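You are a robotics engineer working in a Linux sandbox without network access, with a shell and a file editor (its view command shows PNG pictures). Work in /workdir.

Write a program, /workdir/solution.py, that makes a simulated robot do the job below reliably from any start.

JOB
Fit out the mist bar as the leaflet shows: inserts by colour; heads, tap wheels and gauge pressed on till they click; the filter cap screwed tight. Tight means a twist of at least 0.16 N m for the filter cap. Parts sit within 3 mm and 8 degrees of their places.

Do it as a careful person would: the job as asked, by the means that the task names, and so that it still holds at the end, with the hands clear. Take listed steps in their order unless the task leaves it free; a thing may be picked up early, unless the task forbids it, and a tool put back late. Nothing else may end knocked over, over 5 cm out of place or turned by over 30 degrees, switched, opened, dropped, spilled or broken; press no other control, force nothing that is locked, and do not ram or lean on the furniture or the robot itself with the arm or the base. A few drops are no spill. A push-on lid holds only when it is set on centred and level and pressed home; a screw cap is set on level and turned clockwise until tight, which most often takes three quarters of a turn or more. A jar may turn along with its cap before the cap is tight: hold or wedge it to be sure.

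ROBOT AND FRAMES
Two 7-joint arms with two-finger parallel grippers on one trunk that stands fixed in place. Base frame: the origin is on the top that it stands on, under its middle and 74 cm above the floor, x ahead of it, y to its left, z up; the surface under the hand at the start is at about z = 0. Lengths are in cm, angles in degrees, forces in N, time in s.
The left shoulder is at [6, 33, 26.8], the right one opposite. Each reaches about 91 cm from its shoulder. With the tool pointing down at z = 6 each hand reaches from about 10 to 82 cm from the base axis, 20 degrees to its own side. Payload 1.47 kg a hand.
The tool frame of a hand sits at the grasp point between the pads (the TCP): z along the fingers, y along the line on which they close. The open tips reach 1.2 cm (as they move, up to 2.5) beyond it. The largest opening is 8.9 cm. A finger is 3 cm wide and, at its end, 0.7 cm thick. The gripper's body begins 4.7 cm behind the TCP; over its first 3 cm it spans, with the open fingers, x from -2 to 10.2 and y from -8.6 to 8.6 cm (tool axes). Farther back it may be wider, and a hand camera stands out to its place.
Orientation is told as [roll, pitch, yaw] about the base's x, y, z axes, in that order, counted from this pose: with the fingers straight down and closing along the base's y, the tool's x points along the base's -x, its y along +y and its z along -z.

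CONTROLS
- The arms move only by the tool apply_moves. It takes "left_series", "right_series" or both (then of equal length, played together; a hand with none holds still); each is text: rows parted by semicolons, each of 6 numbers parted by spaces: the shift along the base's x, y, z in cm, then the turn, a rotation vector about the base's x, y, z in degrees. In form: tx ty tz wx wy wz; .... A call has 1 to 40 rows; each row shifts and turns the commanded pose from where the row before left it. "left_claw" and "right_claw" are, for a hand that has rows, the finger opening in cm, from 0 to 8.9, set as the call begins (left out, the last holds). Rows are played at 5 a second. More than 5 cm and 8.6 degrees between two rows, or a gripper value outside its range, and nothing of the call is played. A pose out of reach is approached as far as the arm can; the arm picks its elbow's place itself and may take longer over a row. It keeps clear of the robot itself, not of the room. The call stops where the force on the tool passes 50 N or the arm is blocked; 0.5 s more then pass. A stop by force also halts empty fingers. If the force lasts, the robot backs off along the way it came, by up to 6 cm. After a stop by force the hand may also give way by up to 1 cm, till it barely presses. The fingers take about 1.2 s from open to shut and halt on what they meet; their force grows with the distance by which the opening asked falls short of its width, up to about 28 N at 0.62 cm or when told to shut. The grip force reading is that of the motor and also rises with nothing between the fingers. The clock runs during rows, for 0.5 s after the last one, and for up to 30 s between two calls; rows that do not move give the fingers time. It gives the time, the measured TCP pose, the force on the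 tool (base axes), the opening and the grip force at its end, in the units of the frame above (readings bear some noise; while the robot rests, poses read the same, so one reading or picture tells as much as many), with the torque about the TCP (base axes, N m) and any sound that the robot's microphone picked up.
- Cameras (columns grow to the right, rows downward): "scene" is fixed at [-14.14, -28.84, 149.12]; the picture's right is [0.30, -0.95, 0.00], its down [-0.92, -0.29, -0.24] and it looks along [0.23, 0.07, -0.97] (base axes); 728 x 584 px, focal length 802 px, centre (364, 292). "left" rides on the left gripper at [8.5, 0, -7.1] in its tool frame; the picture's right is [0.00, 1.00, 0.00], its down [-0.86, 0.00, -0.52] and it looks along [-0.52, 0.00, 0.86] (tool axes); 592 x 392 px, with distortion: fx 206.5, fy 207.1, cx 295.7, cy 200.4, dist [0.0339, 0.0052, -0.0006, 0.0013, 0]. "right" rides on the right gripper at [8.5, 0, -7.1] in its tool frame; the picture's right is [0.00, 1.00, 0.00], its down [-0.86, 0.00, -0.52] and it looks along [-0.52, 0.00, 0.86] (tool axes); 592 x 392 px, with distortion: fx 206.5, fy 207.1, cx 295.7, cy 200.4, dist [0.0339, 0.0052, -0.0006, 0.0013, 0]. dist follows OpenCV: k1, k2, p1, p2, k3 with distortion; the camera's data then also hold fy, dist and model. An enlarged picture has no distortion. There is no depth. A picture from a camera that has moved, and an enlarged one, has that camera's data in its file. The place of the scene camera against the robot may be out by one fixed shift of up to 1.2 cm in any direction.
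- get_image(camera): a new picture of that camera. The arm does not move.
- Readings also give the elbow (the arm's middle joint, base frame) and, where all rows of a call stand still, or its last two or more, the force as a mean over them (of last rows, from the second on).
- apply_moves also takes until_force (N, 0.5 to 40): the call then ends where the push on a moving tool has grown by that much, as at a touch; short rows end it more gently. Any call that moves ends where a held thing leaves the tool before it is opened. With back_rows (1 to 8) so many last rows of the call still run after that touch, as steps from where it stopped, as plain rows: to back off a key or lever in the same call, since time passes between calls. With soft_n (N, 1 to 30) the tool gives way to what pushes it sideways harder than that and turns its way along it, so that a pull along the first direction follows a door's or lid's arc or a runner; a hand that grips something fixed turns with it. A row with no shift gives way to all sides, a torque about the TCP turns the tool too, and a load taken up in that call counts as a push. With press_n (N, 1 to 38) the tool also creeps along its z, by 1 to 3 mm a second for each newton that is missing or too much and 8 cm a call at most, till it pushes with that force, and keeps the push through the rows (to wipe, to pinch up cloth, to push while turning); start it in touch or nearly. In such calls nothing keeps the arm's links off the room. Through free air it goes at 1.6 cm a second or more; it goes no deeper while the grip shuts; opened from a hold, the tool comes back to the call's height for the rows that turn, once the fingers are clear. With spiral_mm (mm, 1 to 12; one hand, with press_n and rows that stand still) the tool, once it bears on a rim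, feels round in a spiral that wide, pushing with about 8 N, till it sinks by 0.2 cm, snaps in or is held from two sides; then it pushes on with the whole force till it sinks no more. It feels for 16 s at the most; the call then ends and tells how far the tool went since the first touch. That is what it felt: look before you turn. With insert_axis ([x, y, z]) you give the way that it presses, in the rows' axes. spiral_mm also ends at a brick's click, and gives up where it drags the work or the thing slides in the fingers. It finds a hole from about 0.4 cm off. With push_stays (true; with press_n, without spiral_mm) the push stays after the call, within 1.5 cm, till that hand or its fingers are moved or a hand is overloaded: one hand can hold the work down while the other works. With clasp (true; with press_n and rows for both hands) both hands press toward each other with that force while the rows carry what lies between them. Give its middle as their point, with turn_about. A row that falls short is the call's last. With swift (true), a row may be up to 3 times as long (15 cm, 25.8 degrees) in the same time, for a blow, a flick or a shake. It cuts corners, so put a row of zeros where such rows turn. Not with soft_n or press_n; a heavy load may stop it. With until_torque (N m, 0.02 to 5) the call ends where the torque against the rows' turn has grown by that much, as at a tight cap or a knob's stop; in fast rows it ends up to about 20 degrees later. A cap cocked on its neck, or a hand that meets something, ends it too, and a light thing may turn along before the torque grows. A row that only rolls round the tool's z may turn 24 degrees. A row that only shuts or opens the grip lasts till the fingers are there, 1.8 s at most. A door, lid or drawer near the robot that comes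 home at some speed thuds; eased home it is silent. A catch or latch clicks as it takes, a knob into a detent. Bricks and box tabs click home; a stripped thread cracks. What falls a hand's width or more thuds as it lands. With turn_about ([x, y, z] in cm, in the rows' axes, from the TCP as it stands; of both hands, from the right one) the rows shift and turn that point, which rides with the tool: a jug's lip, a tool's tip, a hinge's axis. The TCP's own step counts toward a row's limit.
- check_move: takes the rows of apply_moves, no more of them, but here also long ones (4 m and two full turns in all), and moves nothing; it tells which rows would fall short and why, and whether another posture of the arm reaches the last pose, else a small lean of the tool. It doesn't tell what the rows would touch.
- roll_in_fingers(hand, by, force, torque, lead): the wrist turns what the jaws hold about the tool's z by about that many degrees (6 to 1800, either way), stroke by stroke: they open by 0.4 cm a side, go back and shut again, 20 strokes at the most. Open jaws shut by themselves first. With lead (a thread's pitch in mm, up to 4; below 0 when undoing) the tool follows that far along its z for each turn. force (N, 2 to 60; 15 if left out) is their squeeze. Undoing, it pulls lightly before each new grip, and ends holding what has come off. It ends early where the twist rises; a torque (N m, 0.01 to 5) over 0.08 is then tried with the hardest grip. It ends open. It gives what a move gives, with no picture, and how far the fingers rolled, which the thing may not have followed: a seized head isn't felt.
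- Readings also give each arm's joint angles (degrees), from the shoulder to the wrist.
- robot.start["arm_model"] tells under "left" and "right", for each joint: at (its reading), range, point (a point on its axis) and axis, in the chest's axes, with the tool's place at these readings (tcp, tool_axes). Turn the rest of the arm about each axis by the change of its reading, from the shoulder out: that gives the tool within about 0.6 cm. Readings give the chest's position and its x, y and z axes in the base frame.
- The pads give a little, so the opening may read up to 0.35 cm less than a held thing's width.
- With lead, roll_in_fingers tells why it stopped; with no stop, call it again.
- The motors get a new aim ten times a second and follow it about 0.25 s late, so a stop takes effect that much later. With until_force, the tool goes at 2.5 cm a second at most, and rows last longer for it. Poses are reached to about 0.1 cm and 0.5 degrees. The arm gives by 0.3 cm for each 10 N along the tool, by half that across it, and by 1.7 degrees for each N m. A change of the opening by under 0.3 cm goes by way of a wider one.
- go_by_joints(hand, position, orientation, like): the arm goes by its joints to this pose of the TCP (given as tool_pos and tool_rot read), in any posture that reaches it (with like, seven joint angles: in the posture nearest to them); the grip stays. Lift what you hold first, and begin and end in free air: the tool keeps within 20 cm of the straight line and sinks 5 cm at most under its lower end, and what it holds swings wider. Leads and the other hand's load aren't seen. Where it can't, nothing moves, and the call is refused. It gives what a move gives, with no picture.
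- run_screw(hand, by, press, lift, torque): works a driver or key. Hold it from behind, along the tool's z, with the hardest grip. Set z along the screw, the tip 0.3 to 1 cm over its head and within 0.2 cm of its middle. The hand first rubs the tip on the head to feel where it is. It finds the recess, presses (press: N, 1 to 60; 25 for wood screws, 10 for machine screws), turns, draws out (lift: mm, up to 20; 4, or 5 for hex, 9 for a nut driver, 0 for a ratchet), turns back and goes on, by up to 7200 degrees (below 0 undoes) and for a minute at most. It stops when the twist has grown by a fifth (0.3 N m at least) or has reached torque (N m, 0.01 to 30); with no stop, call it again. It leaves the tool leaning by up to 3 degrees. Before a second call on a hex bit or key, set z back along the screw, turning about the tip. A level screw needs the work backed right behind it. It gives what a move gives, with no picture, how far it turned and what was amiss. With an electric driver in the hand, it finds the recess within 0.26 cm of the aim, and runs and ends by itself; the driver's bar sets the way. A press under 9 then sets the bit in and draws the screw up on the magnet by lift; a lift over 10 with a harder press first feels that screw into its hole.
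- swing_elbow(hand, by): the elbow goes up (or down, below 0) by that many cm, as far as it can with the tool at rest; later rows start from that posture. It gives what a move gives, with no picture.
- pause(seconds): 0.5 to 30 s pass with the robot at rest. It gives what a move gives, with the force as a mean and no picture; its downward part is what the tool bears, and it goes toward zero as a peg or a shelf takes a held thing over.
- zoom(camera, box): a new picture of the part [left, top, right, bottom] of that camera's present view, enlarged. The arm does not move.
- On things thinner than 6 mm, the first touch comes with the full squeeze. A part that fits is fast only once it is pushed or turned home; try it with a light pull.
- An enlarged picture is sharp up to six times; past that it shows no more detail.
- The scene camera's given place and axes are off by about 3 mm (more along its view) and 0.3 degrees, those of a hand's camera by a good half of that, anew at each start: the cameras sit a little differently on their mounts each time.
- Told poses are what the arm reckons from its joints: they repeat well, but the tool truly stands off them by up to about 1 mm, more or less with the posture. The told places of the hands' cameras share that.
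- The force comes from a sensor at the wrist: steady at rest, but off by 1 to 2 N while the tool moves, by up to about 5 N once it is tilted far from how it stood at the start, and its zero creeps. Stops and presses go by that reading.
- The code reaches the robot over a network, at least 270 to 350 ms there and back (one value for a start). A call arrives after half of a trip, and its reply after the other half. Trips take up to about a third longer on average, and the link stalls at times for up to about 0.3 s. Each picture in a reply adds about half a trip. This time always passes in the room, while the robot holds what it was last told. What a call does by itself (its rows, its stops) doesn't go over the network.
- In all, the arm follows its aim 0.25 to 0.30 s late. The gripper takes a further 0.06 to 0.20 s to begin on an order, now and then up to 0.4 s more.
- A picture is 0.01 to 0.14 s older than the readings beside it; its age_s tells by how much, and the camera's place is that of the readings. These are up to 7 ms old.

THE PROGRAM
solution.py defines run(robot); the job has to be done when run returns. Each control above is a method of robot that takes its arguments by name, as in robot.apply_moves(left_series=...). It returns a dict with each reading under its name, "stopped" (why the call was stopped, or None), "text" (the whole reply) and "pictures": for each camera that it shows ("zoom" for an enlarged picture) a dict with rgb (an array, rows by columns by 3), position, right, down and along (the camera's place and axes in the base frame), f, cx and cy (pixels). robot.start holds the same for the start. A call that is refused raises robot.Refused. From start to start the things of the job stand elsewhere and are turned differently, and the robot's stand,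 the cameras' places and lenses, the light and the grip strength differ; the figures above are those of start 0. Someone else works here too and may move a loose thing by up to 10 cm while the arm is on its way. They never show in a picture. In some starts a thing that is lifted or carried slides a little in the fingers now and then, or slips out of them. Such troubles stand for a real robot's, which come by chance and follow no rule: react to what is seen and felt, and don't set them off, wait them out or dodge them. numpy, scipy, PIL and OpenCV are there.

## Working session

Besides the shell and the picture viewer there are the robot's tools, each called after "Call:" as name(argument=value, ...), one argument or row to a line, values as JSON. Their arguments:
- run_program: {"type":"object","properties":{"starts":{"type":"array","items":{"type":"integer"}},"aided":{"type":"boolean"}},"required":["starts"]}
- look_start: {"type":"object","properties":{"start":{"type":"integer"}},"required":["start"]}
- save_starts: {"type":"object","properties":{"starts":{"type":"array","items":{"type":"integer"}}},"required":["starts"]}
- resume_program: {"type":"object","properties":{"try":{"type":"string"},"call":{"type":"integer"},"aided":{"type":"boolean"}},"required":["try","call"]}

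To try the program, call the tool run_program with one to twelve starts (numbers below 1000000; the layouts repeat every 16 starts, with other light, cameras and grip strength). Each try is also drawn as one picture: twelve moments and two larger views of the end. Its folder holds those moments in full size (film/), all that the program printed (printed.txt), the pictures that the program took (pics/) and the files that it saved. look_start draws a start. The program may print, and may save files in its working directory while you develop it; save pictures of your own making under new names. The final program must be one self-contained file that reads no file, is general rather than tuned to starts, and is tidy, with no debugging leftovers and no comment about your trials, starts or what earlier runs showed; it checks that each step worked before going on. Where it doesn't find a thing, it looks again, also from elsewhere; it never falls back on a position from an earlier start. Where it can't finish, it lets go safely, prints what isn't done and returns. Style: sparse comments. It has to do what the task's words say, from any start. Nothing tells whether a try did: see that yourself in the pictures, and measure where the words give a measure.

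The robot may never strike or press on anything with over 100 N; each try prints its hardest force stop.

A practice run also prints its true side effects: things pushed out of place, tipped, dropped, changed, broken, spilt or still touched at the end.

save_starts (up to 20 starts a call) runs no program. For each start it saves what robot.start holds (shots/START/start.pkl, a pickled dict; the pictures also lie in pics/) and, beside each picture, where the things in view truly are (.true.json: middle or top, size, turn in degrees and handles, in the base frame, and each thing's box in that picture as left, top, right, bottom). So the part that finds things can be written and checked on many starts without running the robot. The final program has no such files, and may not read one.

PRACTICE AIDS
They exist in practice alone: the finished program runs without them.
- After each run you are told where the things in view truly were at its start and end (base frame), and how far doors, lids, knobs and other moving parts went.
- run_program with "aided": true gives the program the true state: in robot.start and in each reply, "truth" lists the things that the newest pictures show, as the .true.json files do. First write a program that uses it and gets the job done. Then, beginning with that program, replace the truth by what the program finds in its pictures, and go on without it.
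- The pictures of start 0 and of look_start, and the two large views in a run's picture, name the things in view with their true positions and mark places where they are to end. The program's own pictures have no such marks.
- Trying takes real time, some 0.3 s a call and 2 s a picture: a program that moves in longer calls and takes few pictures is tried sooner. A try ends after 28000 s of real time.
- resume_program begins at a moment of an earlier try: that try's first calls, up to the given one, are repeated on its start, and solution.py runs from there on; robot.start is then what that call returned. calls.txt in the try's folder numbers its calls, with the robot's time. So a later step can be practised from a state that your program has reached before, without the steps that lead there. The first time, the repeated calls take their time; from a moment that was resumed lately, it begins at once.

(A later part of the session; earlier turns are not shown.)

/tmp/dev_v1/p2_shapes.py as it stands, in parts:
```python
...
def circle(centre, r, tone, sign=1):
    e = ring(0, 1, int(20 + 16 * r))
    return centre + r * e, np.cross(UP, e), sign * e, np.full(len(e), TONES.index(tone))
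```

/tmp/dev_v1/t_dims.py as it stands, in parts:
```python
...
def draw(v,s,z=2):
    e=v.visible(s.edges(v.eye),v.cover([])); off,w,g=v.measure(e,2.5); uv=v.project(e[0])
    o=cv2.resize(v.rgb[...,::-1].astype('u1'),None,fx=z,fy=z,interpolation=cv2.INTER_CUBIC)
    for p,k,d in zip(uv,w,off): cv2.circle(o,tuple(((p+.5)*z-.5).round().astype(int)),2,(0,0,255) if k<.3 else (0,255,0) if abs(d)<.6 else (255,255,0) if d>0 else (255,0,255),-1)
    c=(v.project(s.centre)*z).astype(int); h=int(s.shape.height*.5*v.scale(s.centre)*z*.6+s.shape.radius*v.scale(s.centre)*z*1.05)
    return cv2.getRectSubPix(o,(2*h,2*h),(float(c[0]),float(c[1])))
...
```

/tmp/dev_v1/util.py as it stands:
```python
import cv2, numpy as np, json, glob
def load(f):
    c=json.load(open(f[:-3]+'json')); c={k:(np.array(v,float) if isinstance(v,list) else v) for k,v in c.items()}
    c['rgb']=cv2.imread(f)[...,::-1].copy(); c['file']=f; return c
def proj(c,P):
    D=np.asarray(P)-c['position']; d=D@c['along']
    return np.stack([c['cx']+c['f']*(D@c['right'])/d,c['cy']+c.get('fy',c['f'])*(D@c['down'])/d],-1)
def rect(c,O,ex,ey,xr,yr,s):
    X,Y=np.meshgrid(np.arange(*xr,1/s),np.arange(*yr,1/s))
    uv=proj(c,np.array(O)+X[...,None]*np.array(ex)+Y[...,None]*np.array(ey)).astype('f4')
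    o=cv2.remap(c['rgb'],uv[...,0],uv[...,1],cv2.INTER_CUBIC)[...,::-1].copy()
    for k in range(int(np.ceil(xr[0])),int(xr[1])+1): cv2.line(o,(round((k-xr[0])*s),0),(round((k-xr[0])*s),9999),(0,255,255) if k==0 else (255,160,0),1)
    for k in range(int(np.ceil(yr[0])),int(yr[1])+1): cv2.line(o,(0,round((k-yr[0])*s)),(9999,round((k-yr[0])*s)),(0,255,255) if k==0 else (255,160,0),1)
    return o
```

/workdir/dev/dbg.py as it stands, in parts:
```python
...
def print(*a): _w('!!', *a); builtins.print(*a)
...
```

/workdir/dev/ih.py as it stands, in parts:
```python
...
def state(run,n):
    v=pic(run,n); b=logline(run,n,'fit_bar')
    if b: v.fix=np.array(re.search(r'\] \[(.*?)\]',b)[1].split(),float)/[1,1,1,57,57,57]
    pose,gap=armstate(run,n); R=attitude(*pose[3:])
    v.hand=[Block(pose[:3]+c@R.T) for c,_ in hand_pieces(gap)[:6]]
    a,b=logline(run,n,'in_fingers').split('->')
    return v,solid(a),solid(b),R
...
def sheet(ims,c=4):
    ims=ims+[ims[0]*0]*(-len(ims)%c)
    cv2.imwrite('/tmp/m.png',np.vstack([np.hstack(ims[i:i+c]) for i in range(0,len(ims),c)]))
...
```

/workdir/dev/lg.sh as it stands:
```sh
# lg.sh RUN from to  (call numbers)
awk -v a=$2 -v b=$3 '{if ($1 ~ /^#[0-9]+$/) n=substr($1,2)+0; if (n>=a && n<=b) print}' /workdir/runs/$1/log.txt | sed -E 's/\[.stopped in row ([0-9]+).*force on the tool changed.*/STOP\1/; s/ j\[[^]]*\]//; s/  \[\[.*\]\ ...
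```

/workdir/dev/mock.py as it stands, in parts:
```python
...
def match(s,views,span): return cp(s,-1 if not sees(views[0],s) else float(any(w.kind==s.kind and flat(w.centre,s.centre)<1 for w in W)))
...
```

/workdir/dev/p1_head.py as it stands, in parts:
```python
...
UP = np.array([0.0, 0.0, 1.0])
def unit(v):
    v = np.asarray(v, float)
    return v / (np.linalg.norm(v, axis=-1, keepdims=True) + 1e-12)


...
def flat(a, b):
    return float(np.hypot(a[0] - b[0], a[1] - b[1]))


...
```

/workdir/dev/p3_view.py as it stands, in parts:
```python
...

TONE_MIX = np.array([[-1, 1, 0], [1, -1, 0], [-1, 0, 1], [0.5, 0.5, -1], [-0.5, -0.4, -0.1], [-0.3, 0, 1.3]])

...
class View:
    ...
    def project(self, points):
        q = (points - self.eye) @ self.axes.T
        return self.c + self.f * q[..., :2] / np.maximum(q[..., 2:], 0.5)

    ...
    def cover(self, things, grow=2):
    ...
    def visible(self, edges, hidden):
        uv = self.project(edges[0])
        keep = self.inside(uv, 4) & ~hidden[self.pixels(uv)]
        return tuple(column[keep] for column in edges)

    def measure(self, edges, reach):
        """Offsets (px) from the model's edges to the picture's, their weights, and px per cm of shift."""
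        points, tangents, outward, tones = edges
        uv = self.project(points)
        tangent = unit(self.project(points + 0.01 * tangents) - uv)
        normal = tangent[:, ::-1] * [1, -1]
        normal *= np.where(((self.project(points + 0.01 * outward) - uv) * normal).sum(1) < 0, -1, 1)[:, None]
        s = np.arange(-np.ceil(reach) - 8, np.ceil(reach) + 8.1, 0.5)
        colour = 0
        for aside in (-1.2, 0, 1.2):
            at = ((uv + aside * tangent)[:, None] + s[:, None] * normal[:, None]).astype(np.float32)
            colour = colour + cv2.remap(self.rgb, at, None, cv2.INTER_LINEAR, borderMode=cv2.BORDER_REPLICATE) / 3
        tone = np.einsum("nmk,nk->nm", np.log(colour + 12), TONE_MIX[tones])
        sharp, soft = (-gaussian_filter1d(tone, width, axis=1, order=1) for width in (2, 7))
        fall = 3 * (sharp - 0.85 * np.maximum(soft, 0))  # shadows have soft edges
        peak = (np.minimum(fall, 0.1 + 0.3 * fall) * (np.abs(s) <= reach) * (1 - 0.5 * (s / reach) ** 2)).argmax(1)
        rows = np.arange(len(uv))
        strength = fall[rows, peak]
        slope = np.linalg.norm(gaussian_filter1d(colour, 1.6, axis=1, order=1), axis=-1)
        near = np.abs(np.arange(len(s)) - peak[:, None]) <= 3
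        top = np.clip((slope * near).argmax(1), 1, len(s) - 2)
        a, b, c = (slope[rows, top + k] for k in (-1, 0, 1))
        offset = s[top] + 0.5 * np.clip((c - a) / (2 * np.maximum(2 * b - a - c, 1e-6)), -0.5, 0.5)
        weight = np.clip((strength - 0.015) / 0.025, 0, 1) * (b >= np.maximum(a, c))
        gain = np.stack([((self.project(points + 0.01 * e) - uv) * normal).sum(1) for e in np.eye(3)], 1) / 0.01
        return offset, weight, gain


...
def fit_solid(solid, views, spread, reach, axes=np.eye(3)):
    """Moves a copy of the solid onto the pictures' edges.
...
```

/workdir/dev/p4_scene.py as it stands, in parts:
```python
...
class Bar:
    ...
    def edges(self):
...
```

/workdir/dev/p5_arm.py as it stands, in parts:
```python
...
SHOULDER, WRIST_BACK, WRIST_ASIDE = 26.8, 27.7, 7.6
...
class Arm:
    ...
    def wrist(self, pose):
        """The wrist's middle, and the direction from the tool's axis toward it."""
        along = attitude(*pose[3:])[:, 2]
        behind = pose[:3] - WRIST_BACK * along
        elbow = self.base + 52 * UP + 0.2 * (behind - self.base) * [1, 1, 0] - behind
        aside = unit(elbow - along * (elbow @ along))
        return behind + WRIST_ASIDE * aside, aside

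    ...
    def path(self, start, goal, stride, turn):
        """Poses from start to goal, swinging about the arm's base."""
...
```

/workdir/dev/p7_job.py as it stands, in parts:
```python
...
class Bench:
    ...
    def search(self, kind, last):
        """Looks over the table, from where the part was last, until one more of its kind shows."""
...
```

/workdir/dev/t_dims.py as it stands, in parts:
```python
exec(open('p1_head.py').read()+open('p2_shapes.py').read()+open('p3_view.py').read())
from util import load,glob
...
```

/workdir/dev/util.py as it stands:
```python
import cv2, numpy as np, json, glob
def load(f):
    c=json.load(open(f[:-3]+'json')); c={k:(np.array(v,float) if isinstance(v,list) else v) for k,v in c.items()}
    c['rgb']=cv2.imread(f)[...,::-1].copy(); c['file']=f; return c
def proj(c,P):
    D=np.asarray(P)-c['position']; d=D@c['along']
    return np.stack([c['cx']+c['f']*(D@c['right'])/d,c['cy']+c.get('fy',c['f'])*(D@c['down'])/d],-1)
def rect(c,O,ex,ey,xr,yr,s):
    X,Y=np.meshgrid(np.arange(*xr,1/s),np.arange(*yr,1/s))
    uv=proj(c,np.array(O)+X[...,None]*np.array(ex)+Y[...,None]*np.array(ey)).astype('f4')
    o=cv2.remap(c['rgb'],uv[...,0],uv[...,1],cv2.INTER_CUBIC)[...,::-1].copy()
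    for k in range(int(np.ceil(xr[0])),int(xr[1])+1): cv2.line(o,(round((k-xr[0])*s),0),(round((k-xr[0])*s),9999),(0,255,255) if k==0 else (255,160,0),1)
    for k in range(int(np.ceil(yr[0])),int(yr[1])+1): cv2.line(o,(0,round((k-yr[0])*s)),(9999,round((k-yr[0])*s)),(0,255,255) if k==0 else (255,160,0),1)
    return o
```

```bash
cd /workdir/dev; for r in 0 2 3 4; do echo == $r; grep -B9 -A7 -E '^!! (a (yellow|screen)|the cap|the right)' ../runs/013_start$r/log.txt | sed -E 's/\[.stopped in row ([0-9]+).*force on the tool changed.*/STOP\1/; s/  \[\[.*\]\] ->/ ->/; s/\{.until_force.: ([0-9.]+)\}/uf\1/; s/\{.(left|right)_claw.: ([0-9]+\.?[0-9]?)[0-9]*\}/claw\2/' | cut -c1-190; done
```

```text
== 0
resting <yellow [20.99 -20.44 1.35] l0.6 h-73 s0.96>  -> <yellow [21.00 -20.38 1.50] l0.0 h-25 s0.96>
examine  R <yellow [21.06 -20.36 1.65] l0.4 h-1 s0.95> 270.00 False -> [<yellow [21.00 -20.38 1.50] l0.0 h-25 s0.96> []]
  #142 check True
  #143 270.0 R [21.05 -20.47 7.02 269.90 -0.20] F[0.0, 0.4, 0.2] g2.79 j[27, -47, 21, 181, 21] claw2.8 
  #144 pic
resting <yellow [21.01 -20.47 1.30] l1.3 h-82 s0.97>  -> <yellow [21.02 -20.34 1.50] l0.0 h-35 s0.98>
  #145 272.6 R [21.01 -20.30 6.68 269.90 0.30] F[0.0, 0.1, 0.3] g2.79 j[26, -46, 23, 181, 24] uf4 ["right hand out of reach, approached as far as the arm can: row 3 (row 3: the arm would mee
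  #146 274.8 R [21.02 -20.30 6.68 269.90 0.30] F[0.0, 0.2, 0.4] g0.00 j[26, -46, 23, 181, 24] claw0.0 
  #147 276.8 R [21.02 -20.30 6.67 269.90 0.30] F[0.0, 0.3, 0.3] g2.79 j[26, -46, 23, 181, 24] claw2.8 
!! a yellow part is not where it should be
  #148 279.0 R [24.49 -26.61 23.97 300.30 6.70] F[0.1, 0.5, 0.2] g2.79 j[19, -59, -6, 158, 2]  
  #149 pic
search  yellow [21.02 -20.34 1.50] -> None
  #150 281.7 R [23.69 -25.26 16.50 299.80 0.30] F[0.2, 0.3, 0.4] g2.79 j[21, -61, 2, 171, 2]  
  #151 pic
  #152 285.5 R [23.62 -23.35 18.80 129.40 -30.20] F[0.4, 0.2, 0.6] g2.79 j[-27, -45, 24, 158, 35]  
  #153 pic
--
  #385 742.2 L [51.26 26.76 17.02 104.70 -0.40] F[0.4, 0.3, -0.3] g0.00 j[11, 2, -3, 125, 0]  
  #386 pic
hollowness None
hollowness -0.07
resting <cap [53.00 21.38 1.42] l4.3 h109 s0.86>  -> <cap [53.03 21.30 1.60] l0.0 h97 s0.74>
examine  L <cap [52.74 21.27 2.19] l0.8 h-21 s0.87> 105.00 False -> [<cap [53.03 21.30 1.60] l0.0 h97 s0.74> []]
  #387 746.1 L [53.00 21.42 7.19 105.20 0.10] F[0.3, 0.4, 0.0] g6.55 j[14, 16, 0, 125, 0] claw6.5 
  #388 pic
resting <cap [52.77 21.29 2.11] l14.4 h-0 s0.93>  -> <cap [52.77 21.31 2.11] l14.4 h-0 s0.93>
!! the cap part does not rest as it seemed to
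  #389 749.5 L [46.99 21.40 16.96 179.60 -0.10] F[0.4, 0.2, -0.6] g6.55 j[17, -4, -1, 132, 0]  
  #390 pic
  #391 753.5 L [49.99 19.24 19.15 33.20 -30.00] F[0.4, 0.0, 0.0] g6.55 j[21, -8, 4, 138, -40]  
  #392 pic
  #393 757.0 L [55.99 23.27 19.28 213.40 -29.90] F[0.4, 0.1, -0.5] g6.55 j[12, 30, -12, 83, 22]  
  #394 pic
hollowness None
== 2
  #379 769.1 L [29.43 34.89 4.70 156.33 -15.00] F[0.4, -0.6, -0.2] g3.71 j[65, -33, -72, 161, -46] claw3.6 
  #380 771.6 L [30.00 54.11 31.98 135.10 0.20] F[0.2, -0.5, -0.3] g3.71 j[45, -67, -46, 126, -44]  
  #381 773.9 L [25.07 40.29 17.69 120.00 -0.20] F[0.1, 0.0, -0.3] g3.71 j[39, -84, -45, 163, -45]  
  #382 pic
resting <screen [27.84 35.59 2.80] l6.3 h-33 s0.79>  -> <screen [27.89 35.62 3.00] l0.0 h-72 s0.31>
examine  L <screen [28.01 35.46 2.94] l0.1 h67 s1.00> 120.00 False -> [<screen [27.89 35.62 3.00] l0.0 h-72 s0.31> []]
  #383 777.0 L [27.86 35.65 9.14 120.10 0.10] F[-0.2, -0.3, -0.1] g4.00 j[46, -72, -63, 171, -60] claw4.0 
  #384 pic
resting <screen [27.96 35.54 2.93] l3.7 h-54 s0.61>  -> <screen [27.94 35.55 3.00] l0.0 h-44 s0.26>
!! a screen part is not where it should be
  #385 779.8 L [27.95 42.97 24.06 90.02 7.10] F[-0.1, -0.2, -0.4] g4.00 j[50, -84, -47, 147, -43]  
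  #386 pic
search  screen [27.94 35.55 3.00] -> None
  #387 782.4 L [27.91 41.13 17.07 89.90 0.10] F[-0.2, -0.4, -0.1] g4.00 j[48, -85, -53, 159, -53]  
  #388 pic
  #389 786.7 L [26.26 38.93 19.49 300.05 -30.20] F[0.2, -0.3, -0.2] g4.00 j[-6, -67, -39, 168, -6]  
  #390 pic
== 3
resting <yellow [17.52 -17.07 1.52] l1.0 h85 s0.94>  -> <yellow [17.52 -17.08 1.50] l0.0 h76 s0.93>
examine  R <yellow [17.58 -16.97 1.46] l0.2 h58 s1.00> 285.00 False -> [<yellow [17.52 -17.08 1.50] l0.0 h76 s0.93> []]
  #199 check True
  #200 400.3 R [17.55 -17.07 6.95 284.90 0.00] F[-0.1, 0.1, -0.2] g2.76 j[42, -46, 20, 181, 20] claw2.8 
  #201 pic
resting <yellow [17.51 -17.06 1.49] l0.6 h101 s0.92>  -> <yellow [17.50 -17.03 1.50] l0.0 h143 s0.90>
  #202 402.8 R [17.59 -17.05 6.81 284.90 0.00] F[-0.2, 0.3, 0.0] g2.76 j[40, -46, 24, 181, 24] uf4 ["right hand out of reach, approached as far as the arm can: row 3 (row 3: the arm would me
  #203 404.7 R [17.59 -17.05 6.81 284.90 0.00] F[-0.3, 0.1, 0.0] g0.00 j[40, -46, 24, 181, 24] claw0.0 
  #204 406.9 R [17.59 -17.05 6.80 284.90 0.00] F[0.2, 0.2, 0.2] g2.80 j[40, -46, 24, 181, 24] claw2.8 
!! a yellow part is not where it should be
  #205 409.1 R [17.58 -14.93 24.98 270.23 -14.90] F[-0.1, 0.4, 0.2] g2.80 j[27, -48, 28, 147, 10]  
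  #206 pic
search  yellow [17.50 -17.03 1.50] -> None
  #207 411.9 R [17.17 -18.70 17.38 254.90 -15.10] F[-0.1, 0.1, 0.3] g2.80 j[25, -52, 30, 161, 15]  
  #208 pic
  #209 415.5 R [18.94 -20.52 18.47 113.95 -30.10] F[-0.1, 0.0, -0.1] g2.80 j[-19, -68, 19, 170, 41]  
  #210 pic
== 4
resting <head [46.02 -14.04 3.48] l0.3 h-144 s1.00>  -> <head [46.03 -14.03 3.60] l0.0 h-151 s0.99>
examine  R <head [46.06 -13.99 3.52] l0.3 h161 s1.00> 240.00 False -> [<head [46.03 -14.03 3.60] l0.0 h-151 s0.99> []]
  #284 604.1 R [46.05 -14.07 10.29 240.20 -0.10] F[0.2, -0.1, -0.2] g4.35 j[130, -26, -102, 131, -34] claw4.4 
  #285 pic
resting <head [46.02 -14.04 3.54] l0.2 h91 s0.96>  -> <head [46.03 -14.01 3.60] l0.0 h73 s0.95>
  #286 608.9 R [46.08 -14.01 5.05 239.70 -0.10] F[0.1, -0.1, -0.5] g4.35 j[140, -31, -115, 132, -43] uf4 
  #287 611.1 R [46.08 -14.01 5.06 239.70 -0.10] F[0.1, 0.1, -0.2] g2.72 j[140, -31, -115, 132, -43] claw0.0 
pick  <head [46.03 -14.03 3.60] l0.0 h-151 s0.99> <head y8.8> [] -> <right [46.03 -14.01 5.00 240.00 0.00] gap4.4 fin0 room3.84 held[0.00 0.00 1.40]>
  #288 613.8 R [46.99 10.24 15.99 263.00 0.00] F[-0.2, 0.1, -0.6] g2.72 j[175, -65, -94, 87, -65]  ['right hand out of reach, approached as far as the arm can: row 8 (row 8: joint 1 at its e
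!! the right arm fell short of its pose
resting_place  R 0.00 <head y8.8> -> [34.01 -6.48 4.16 253.44 0.00]
  #289 616.7 R [33.92 -6.50 6.32 253.40 0.00] F[0.2, -0.1, -0.3] g2.72 j[136, -66, -88, 140, -73]  
  #290 pic
in_fingers <head [33.92 -6.52 4.86] l0.1 h163 s0.00> -> <head [33.81 -6.50 4.77] l0.1 h150 s0.86>
measure_held <head [-0.03 -0.11 1.55] l180.0 h11 s0.86> tilt 0.0
  #291 620.1 R [34.06 -6.45 5.06 253.40 0.00] F[-0.2, 0.0, 0.2] g2.72 j[137, -66, -91, 140, -75] uf2.5 STOP10
  #292 622.4 R [34.07 -6.45 5.06 253.40 0.00] F[-0.2, -0.1, -0.5] g4.16 j[137, -66, -91, 140, -75] claw4.1 
```

```bash
cd /workdir/dev && cat > /tmp/t3.py <<'E'
import sys; sys.path.insert(0,'/workdir/dev')
from lib import *
class A(Arm):
    def __init__(s,side): s.side=side; s.base=np.array([6,33.*side,0])
rows=[]
for f in glob.glob('/workdir/runs/013_*/log.txt'):
    for l in open(f):
        m=re.match(r'\s+#(\d+) [\d.]+ ([LR]) \[(.*?)\] F.* j\[(.*?)\]',l)
        if m:
            p=np.array(m[3].split(),float); j=np.array(m[4].split(','),float); a=A(1 if m[2]=='L' else -1)
            if j[3]>158 and abs(j[4])<30 or j[3]>172:
                w,s=a.wrist(p); rows.append((np.linalg.norm(w-a.base-SHOULDER*UP),flat(w-7.6*s,a.base),p[2],p[4],*j,'reach' in l))
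rows=np.unique(np.array(rows).round(1),axis=0); np.set_printoptions(suppress=True,linewidth=200)
print(rows[::2][:45])
E
python3 /tmp/t3.py; sed -n 1,200p mock.py
```

```text
[[ 12.1  18.4   3.  -14.7  56.  -77.  -76.  180.  -73.    0. ]
 [ 12.2  18.6   3.  -14.7  77.  -79.  -78.  180.  -70.    0. ]
 [ 12.4  18.4   5.3   0.   52.  -78.  -71.  179.  -71.    0. ]
 [ 12.4  19.4   3.    0.2  85.  -83.  -84.  177.  -84.    0. ]
 [ 12.6  19.4   3.5   0.   97.  -58.  -71.  178.  -70.    0. ]
 [ 12.8  19.2   4.5   0.2 -10.  -92.  -82.  177.  -82.    0. ]
 [ 13.   19.1   3.6 -15.3 115.  -58.  -60.  181.  -57.    0. ]
 [ 13.   19.5   4.5   0.4  92.  -53.  -61.  179.  -61.    0. ]
 [ 13.1  19.3   3.6 -15.1  -5.  -45.  -48.  181.  -58.    0. ]
 [ 13.1  19.6   4.5  -0.1  81.  -48.  -54.  180.  -54.    0. ]
 [ 13.2  19.8   4.2   0.2 103.  -69.  -75.  177.  -74.    0. ]
 [ 13.4  18.5   7.   -0.1  83.  -70.  -59.  179.  -58.    0. ]
 [ 13.4  20.    4.4   0.3  42.  -39.  -36.  181.  -37.    0. ]
 [ 13.6  18.7   5.8 -15.3  50.  -69.  -56.  180.  -55.    0. ]
 [ 13.8  18.8   5.8 -15.   86.  -83.  -67.  178.  -64.    0. ]
 [ 13.9  18.9   5.7 -15.2  79.  -83.  -68.  179.  -60.    0. ]
 [ 14.1  19.2   7.   -0.   -7.  -95.  -73.  176.  -73.    0. ]
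 [ 14.2  19.6   6.7   0.3  26.  -46.   23.  181.   24.    0. ]
 [ 14.3  18.5   7.  -15.2  40.  -66.  -45.  181.  -42.    0. ]
 [ 14.3  19.5   7.   -0.1  79.  -57.  -48.  179.  -48.    0. ]
 [ 14.4  19.6   7.   -0.2  27.  -47.   21.  181.   21.    0. ]
 [ 14.4  19.7   6.8   0.   40.  -46.   24.  181.   24.    0. ]
 [ 14.4  19.7   7.   -0.1  92.  -61.  -55.  178.  -54.    0. ]
 [ 14.4  20.6   3.7 -14.8   9.  -79.  -77.  176.  -72.    0. ]
 [ 14.5  18.9   6.8 -14.8 103.  -59.  -37.  181.  -38.    0. ]
 [ 14.5  20.7   3.8 -14.8  54.  -39.  -33.  180.  -35.    0. ]
 [ 14.7  19.2   7.2 -14.9 -19.  -52.  -24.  181.  -37.    0. ]
 [ 14.7  19.9   7.    0.   43.  -48.  -34.  180.  -34.    0. ]
 [ 14.7  21.7   3.4  -0.2  14.  -28.  -36.  178.  -35.    0. ]
 [ 14.9  20.1   7.   -0.4  16.  -44.    9.  181.    9.    0. ]
 [ 15.2  21.9   4.5   0.   99.  -30.  -19.  178.  -19.    0. ]
 [ 15.5  21.8   3.6 -14.8  55.  -33.   27.  180.   10.    0. ]
 [ 15.6  19.2   8.2 -15.1  15.  -56.  -14.  181.  -18.    0. ]
 [ 15.7  22.3   3.  -15.  -33.  -26.  -12.  178.  -24.    0. ]
 [ 15.7  22.8   3.    0.  112.  -35.  -66.  173.  -58.    0. ]
 [ 15.8  22.2   5.1   0.1  53.  -36.  -44.  176.  -40.    0. ]
 [ 16.   19.8   9.4  -0.5 102.  -77.  -58.  174.  -58.    0. ]
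 [ 16.   20.9   7.9   0.   40.  -50.  -43.  176.  -40.    0. ]
 [ 16.4  19.6   9.4 -14.8  23.  -58.   27.  180.   12.    0. ]
 [ 16.5  22.8   5.3   0.2  18.  -44.  -60.  173.  -54.    0. ]
 [ 16.5  23.3   4.2   0.   12.  -28.   42.  174.   36.    0. ]
 [ 16.6  22.7   5.8   0.1 107.  -46.  -59.  173.  -54.    0. ]
 [ 16.7  22.7   3.8 -25.   17.  -32.   30.  178.   23.    0. ]
 [ 16.7  23.4   2.9 -15.1  10.  -25.   24.  177.    4.    0. ]
 [ 16.8  22.8   3.8 -25.3  16.  -31.   30.  177.   22.    0. ]]
import sys,pickle,os,time,copy
os.chdir('/tmp'); exec(open('/workdir/solution.py').read())
k=int(sys.argv[1]); SLIP=float(sys.argv[2]) if len(sys.argv)>2 else 0; rng=np.random.default_rng(int(sys.argv[3]) if len(sys.argv)>3 else 0)
_log=open(f'/tmp/mock{k}.txt','w')
Wd=pickle.load(open(f'/workdir/dev/worlds/{k}.pkl','rb')); BAR=Bar(*Wd['bar']); W=[Solid(*p,1.0) for p in Wd['parts']]; DONE=[]
class Mock:
    class Refused(Exception): pass
    def __init__(s):
        s.start=pickle.load(open(f'/workdir/shots/{k}/start.pkl','rb')); s.st={a:b for a,b in s.start.items() if a!='pictures'}; s.pics=0
        s.A={n:Arm(s,n) for n in ('left','right')}; s.held={n:None for n in s.A}
        for n,a in s.A.items(): a.state=s.st
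        s.wound={n:a.pose[3] for n,a in s.A.items()}
    def put(s,n,p,R):
        a=s.A[n]; s.st[n+'_tool_pos']=list(p); s.st[n+'_tool_rot']=list(Rotation.from_matrix(R@TOOL_DOWN).as_euler('xyz',degrees=True))
        s.wound[n]+=turned(bearing(R[:,1])-90-s.wound[n]); tw=s.wound[n]-a.azimuth(p)
        if not 0<tw<360: print('TWIST',tw)
        s.st[n+'_joint angles']=[0]*6+[(tw-180)*a.side]
        if s.held[n]:
            w,h=s.held[n]; c=h.moved(R,p); w.centre,w.axis=c.centre,c.axis
    def drop(s,n,far=0):
        w,_=s.held[n]; s.held[n]=None
        on=BAR.blocks()[1].distance(w.centre*[1,1,0])<0
        if on and not far: DONE.append(w); return
        if far:
            while True:
                c=w.centre+rng.normal(0,far,3); far+=.3
                if all(b.distance(c*[1,1,0])>3 for b in BAR.blocks()+find_leaflet()+find_cloth()) and all(flat(c,q.centre)>4 for q in W if q is not w): break
            w.centre=c; w.axis=[UP,heading(rng.uniform(0,360)),-UP if w.kind in ('wheel','cap','gauge') else UP][rng.integers(3)]
        w.axis=UP*np.sign(w.axis[2]) if abs(w.axis[2])>.7 else heading(bearing(w.axis)); w.centre[2]=w.depth
        if w.kind in INSERTS+('screen',) and w.axis[2]<0: w.axis=-w.axis
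    def apply_moves(s,**o):
        n='left' if 'left_series' in o else 'right'; a=s.A[n]; rows=np.array([r.split() for r in o[n+'_series'].split(';')],float); text=''; stop=None
        f=3 if o.get('swift') else 1
        assert len(rows)<=40 and np.linalg.norm(rows[:,:3],axis=1).max()<=5*f and all(np.linalg.norm(r[3:])<=(8.6*f if r[:5].any() else 24*f) for r in rows),rows
        if n+'_claw' in o:
            g=o[n+'_claw']
            if s.held[n] and g>a.gap: s.drop(n)
            elif g<a.gap and not s.held[n]:
                for w in W:
                    if w.distance(a.position+a.rotation[:,2]*1.8)<1.0 and g<2*w.shape.radius<a.gap: s.held[n]=(w,w.moved(a.rotation.T,-a.position@a.rotation)); g=2*w.shape.radius-.1; DONE[:]=[d for d in DONE if d is not w]; break
            s.st[n+'_finger_gap']=g
        for r in rows:
            s.st['clock']+=max(.2,np.linalg.norm(r[:3])/2.5 if 'until_force' in o else 0)
            s.put(n,a.position+r[:3],spin(np.radians(r[3:]))@a.rotation)
            if s.held[n]:
                w=s.held[n][0]; on=BAR.blocks()[1].distance(w.centre*[1,1,0])<0; fl=(5.3 if w.kind=='cap' else 3) if on else 0
                if r[2]<-.01 and w.centre[2]-w.depth<fl:
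                    s.put(n,a.position+UP*(fl-w.centre[2]+w.depth),a.rotation); stop='touch'; text='heard: snap'*int(on and w.kind in ('wheel','head','gauge')); break
                if o.get('swift') and rng.random()<SLIP: print('SLIP',w.kind); s.drop(n,2); s.st[n+'_finger_gap']=0; stop='left the tool'; break
            elif 'until_force' in o and a.gap<.3 and r[2]<0:
                tops=[w.centre[2]+w.depth for w in DONE if flat(w.centre,a.position)<1]
                if tops and a.position[2]-2.44<max(tops): s.put(n,a.position+UP*(max(tops)+2.44-a.position[2]),a.rotation); stop='touch'; break
            if o.get('swift'):
                c=a.clearance(a.pose,a.gap,[w for w in W if not s.held[n] or w is not s.held[n][0]]+BAR.blocks()+find_leaflet()+find_cloth())
                if c<-.15: print('NEAR',n,a.pose.round(1),round(c,2))
        s.st['clock']=round(s.st['clock']+.9,1)
        return dict(copy.deepcopy(s.st),stopped=stop,text=text)
    def roll_in_fingers(s,hand,**o):
        a=s.A[hand]
        if s.held[hand]: s.put(hand,a.position-UP*.7,a.rotation); s.drop(hand)
        s.st[hand+'_finger_gap']=7.2; s.st['clock']+=30
        return dict(copy.deepcopy(s.st),stopped=None,text='stopped: the twist at the wrist rose to the torque asked for')
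    def check_move(s,**o): return dict(text='')
    def zoom(s,camera,box):
        a=s.A[camera]; ax=a.mount_axes@a.rotation.T; z=592/(box[2]-box[0]); s.pics+=1; s.st['clock']+=.5
        return dict(pictures=dict(zoom=dict(rgb=np.zeros((392,592,3),'u1'),f=a.lens.f[0]*z,cx=(a.lens.c[0]-box[0])*z,cy=(a.lens.c[1]-box[1])*z,position=a.position+a.rotation@a.mount,right=ax[0],down=ax[1],along=ax[2])))
def cp(w,score=.9): return Solid(w.kind,w.centre.copy(),w.axis.copy(),score)
def sees(v,w): return v.inside(v.project(w.centre),10)
find_bar=lambda v:BAR; fit_bar=lambda *a,**k:(BAR,1.0)
_L=[Block(c) for c in Wd['leaf']]; _C=[Block(c) for c in Wd['cloth']]
find_leaflet=lambda *a:_L; find_cloth=lambda *a:_C
def find_parts(views,kinds,*a): return [cp(w) for w in W if w.kind in kinds and w not in DONE and w.centre[2]<4 and any(sees(v,w) for v in views)]
def match(s,views,span): return cp(s,-1 if not sees(views[0],s) else float(any(w.kind==s.kind and flat(w.centre,s.centre)<1 for w in W)))
def fit_solid(s,views,*a,**k):
    w=min((w for w in W if w.kind==s.kind),key=lambda w:np.linalg.norm(w.centre-s.centre))
    return cp(w) if np.linalg.norm(w.centre-s.centre)<1.2 else cp(s,0.1)
hollowness=lambda s,v,h:None if h==0 else 0; roughness=lambda v,p:np.zeros(len(p))
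if os.path.exists('/workdir/dev/mock_extra.py'): exec(open('/workdir/dev/mock_extra.py').read())
t0=time.time(); m=Mock(); run(m)
print(f'layout {k}: fitted {len(DONE)} calls {_n[0]} pics {m.pics} clock {m.st["clock"]:.0f} cpu {time.time()-t0:.0f}')
```

```bash
cd /workdir/dev && rm -rf /tmp/dev_v2 && cp -r /workdir/dev /tmp/dev_v2 && python3 - <<'E'
import re
p='p3_view.py'; s=open(p).read()
old=s[s.index('        tone = np.einsum("nmk,nk->nm"'):s.index('        peak = (np.minimum(fall')]
new='''        sharp, soft = (-gaussian_filter1d(np.log(colour + 12), width, axis=1, order=1) for width in (2, 7))
        toned = [np.einsum("nmk,nk->nm", change, TONE_MIX[tones]) for change in (sharp, soft)]
        plain = [np.linalg.norm(change, axis=-1) for change in (sharp, soft)]
        fall = np.maximum(3 * (toned[0] - 0.85 * np.maximum(toned[1], 0)),  # shadows have soft edges
                          GEN * (plain[0] - 0.85 * plain[1]))
'''
s=s.replace(old,new).replace('TONE_MIX =','GEN = 1.0\nTONE_MIX =')
s=s.replace('TONE_MIX = np.array([[-1, 1, 0], [1, -1, 0], [-1, 0, 1], [0.5, 0.5, -1], [-0.5, -0.4, -0.1], [-0.3, 0, 1.3]])','TONE_MIX = np.array([[-1, 1, 0], [1, -1, 0], [-1, 0, 1], [0.5, 0.5, -1], [-0.5, -0.4, -0.1], [-0.3, 0, 1.3]])')
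open(p,'w').write(s)
E
cat > t_ih.py <<'E'
# replay of first in-hand pictures after each pick
import sys; sys.path.insert(0,'/workdir/dev')
import lib; from ih import *
import pickle,os
def cases(runs):
    out=[]
    for run in runs:
        L=open(f'/workdir/runs/{run}/log.txt').read().split('\n')
        for i,l in enumerate(L):
            if l.startswith('in_fingers') and ' s0.00>' in l.split('->')[0]:
                n=int(re.search(r'#(\d+) pic',' '.join(L[i-2:i]))[1]); out.append((run,n)+state(run,n))
    return out
if __name__=='__main__':
    C=cases([f'013_start{k}' for k in (0,1,2,3,4,6)])
    for gen in (0,0.6,1.0,1.6):
        lib.GEN=gen; res={}
        for run,n,v,e,f,R in C:
            b=fit_solid(e,[v],[0.1,0.2,0.1,0.1,0.1,0.1],0.3,R); res.setdefault(e.kind,[]).append([*((b.centre-e.centre)@R),b.score])
        print('GEN',gen)
        for k,r in res.items():
            r=np.array(r); print(f'  {k:7} n{len(r):2} x {np.median(r[:,0]):.2f}±{r[:,0].std():.2f} z {np.median(r[:,2]):.2f}±{r[:,2].std():.2f} score med {np.median(r[:,3]):.2f} low',np.sort(r[:,3])[:5].round(2))
E
time python3 t_ih.py
```

```text
GEN 0
  wheel   n39 x -0.04±0.06 z -0.01±0.04 score med 0.87 low [0.11 0.54 0.58 0.71 0.76]
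  red     n16 x -0.01±0.04 z -0.01±0.03 score med 0.66 low [0.49 0.51 0.54 0.55 0.58]
  blue    n24 x -0.01±0.03 z 0.02±0.03 score med 0.74 low [0.64 0.65 0.65 0.67 0.68]
  yellow  n 8 x 0.01±0.04 z 0.01±0.05 score med 0.83 low [0.69 0.7  0.75 0.82 0.84]
  head    n40 x -0.07±0.07 z 0.07±0.05 score med 0.85 low [0.67 0.69 0.72 0.74 0.75]
  gauge   n 7 x -0.03±0.03 z -0.02±0.06 score med 0.68 low [0.67 0.67 0.68 0.68 0.7 ]
  screen  n 9 x -0.04±0.04 z -0.00±0.05 score med 0.42 low [0.35 0.39 0.4  0.42 0.42]
  cap     n 8 x -0.05±0.09 z 0.05±0.09 score med 0.94 low [0.87 0.89 0.92 0.94 0.94]
GEN 0.6
  wheel   n39 x -0.04±0.07 z -0.01±0.04 score med 0.96 low [0.63 0.68 0.77 0.8  0.9 ]
  red     n16 x -0.02±0.04 z -0.01±0.04 score med 0.75 low [0.54 0.58 0.59 0.61 0.62]
  blue    n24 x -0.01±0.03 z 0.02±0.03 score med 0.79 low [0.66 0.7  0.72 0.72 0.74]
  yellow  n 8 x 0.01±0.04 z 0.02±0.05 score med 0.90 low [0.75 0.78 0.86 0.89 0.9 ]
  head    n40 x -0.07±0.07 z 0.07±0.05 score med 0.91 low [0.72 0.77 0.8  0.81 0.86]
  gauge   n 7 x -0.03±0.03 z -0.01±0.06 score med 0.69 low [0.68 0.68 0.68 0.69 0.7 ]
  screen  n 9 x -0.05±0.03 z 0.01±0.04 score med 0.58 low [0.41 0.47 0.53 0.55 0.58]
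  cap     n 8 x -0.05±0.09 z 0.05±0.09 score med 0.95 low [0.91 0.92 0.94 0.94 0.96]
GEN 1.0
  wheel   n39 x -0.04±0.07 z -0.01±0.04 score med 0.96 low [0.67 0.7  0.77 0.82 0.92]
  red     n16 x -0.01±0.04 z -0.02±0.03 score med 0.80 low [0.62 0.67 0.67 0.7  0.74]
  blue    n24 x -0.01±0.03 z 0.02±0.03 score med 0.80 low [0.69 0.7  0.72 0.74 0.74]
  yellow  n 8 x 0.01±0.04 z 0.02±0.05 score med 0.90 low [0.79 0.8  0.88 0.9  0.9 ]
  head    n40 x -0.07±0.07 z 0.07±0.05 score med 0.91 low [0.73 0.78 0.81 0.82 0.86]
  gauge   n 7 x -0.03±0.03 z -0.01±0.06 score med 0.69 low [0.68 0.68 0.68 0.69 0.7 ]
  screen  n 9 x -0.05±0.04 z 0.01±0.04 score med 0.65 low [0.52 0.58 0.61 0.64 0.65]
  cap     n 8 x -0.05±0.09 z 0.05±0.09 score med 0.96 low [0.92 0.92 0.94 0.94 0.97]
GEN 1.6
  wheel   n39 x -0.04±0.07 z -0.01±0.04 score med 0.96 low [0.73 0.73 0.77 0.82 0.92]
  red     n16 x -0.01±0.04 z -0.02±0.03 score med 0.84 low [0.64 0.67 0.73 0.74 0.76]
  blue    n24 x -0.01±0.03 z 0.02±0.03 score med 0.78 low [0.69 0.69 0.7  0.72 0.74]
  yellow  n 8 x 0.01±0.04 z 0.02±0.05 score med 0.88 low [0.78 0.8  0.8  0.88 0.88]
  head    n40 x -0.07±0.07 z 0.07±0.05 score med 0.92 low [0.69 0.79 0.81 0.85 0.85]
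  gauge   n 7 x -0.03±0.03 z -0.01±0.06 score med 0.69 low [0.68 0.68 0.69 0.69 0.7 ]
  screen  n 9 x -0.05±0.04 z 0.01±0.05 score med 0.68 low [0.62 0.64 0.64 0.67 0.68]
  cap     n 8 x -0.05±0.09 z 0.05±0.09 score med 0.96 low [0.92 0.93 0.94 0.94 0.97]
real	0m22.229s
user	0m18.576s
sys	0m0.508s
```

```bash
cd /workdir/dev && cat > t_ov.py <<'E'
from t_ih import *
def ov(v,s,label,up=3,w=250,h=300):
    im=draw(v,[],up); e=v.visible(s.edges(v.eye),v.cover(v.hand,0)); off,wt,g=v.measure(e,4.0); uv=v.project(e[0])
    t=unit(v.project(e[0]+.01*e[1])-uv); nn=t[:,::-1]*[1,-1]; nn*=np.where(((v.project(e[0]+.01*e[2])-uv)*nn).sum(1)<0,-1,1)[:,None]
    for p,o,k,n_ in zip(uv,off,wt,nn):
        cv2.circle(im,tuple(((p+.5)*up).astype(int).tolist()),1,(0,255,0) if abs(o)<1.2 and k>.5 else (0,0,255),-1)
        if k>.5 and abs(o)>=1.2: cv2.circle(im,tuple(((p+o*n_+.5)*up).astype(int).tolist()),1,(255,255,0),-1)
    u=(v.project(s.centre)*up).astype(int)
    im=cv2.copyMakeBorder(im,600,600,600,600,0)[u[1]+600-h:u[1]+600+h,u[0]+600-w:u[0]+600+w].copy()
    cv2.putText(im,label,(4,16),0,.5,(255,255,255),1); return im
if __name__=='__main__':
    C=cases(['013_start0','013_start3']); ims=[]
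    for kind,j in (('gauge',0),('screen',0),('red',1),('blue',0),('head',0),('head',-2)):
        run,n,v,e,f,R=[c for c in C if c[3].kind==kind][j]
        b=fit_solid(e,[v],[0.1,0.2,0.1,0.1,0.1,0.1],0.3,R); ims.append(ov(v,b,f'{run}:{n} {b.score:.2f}'))
    sheet(ims,3)
E
python3 t_ov.py
```

```text
(no output)
```

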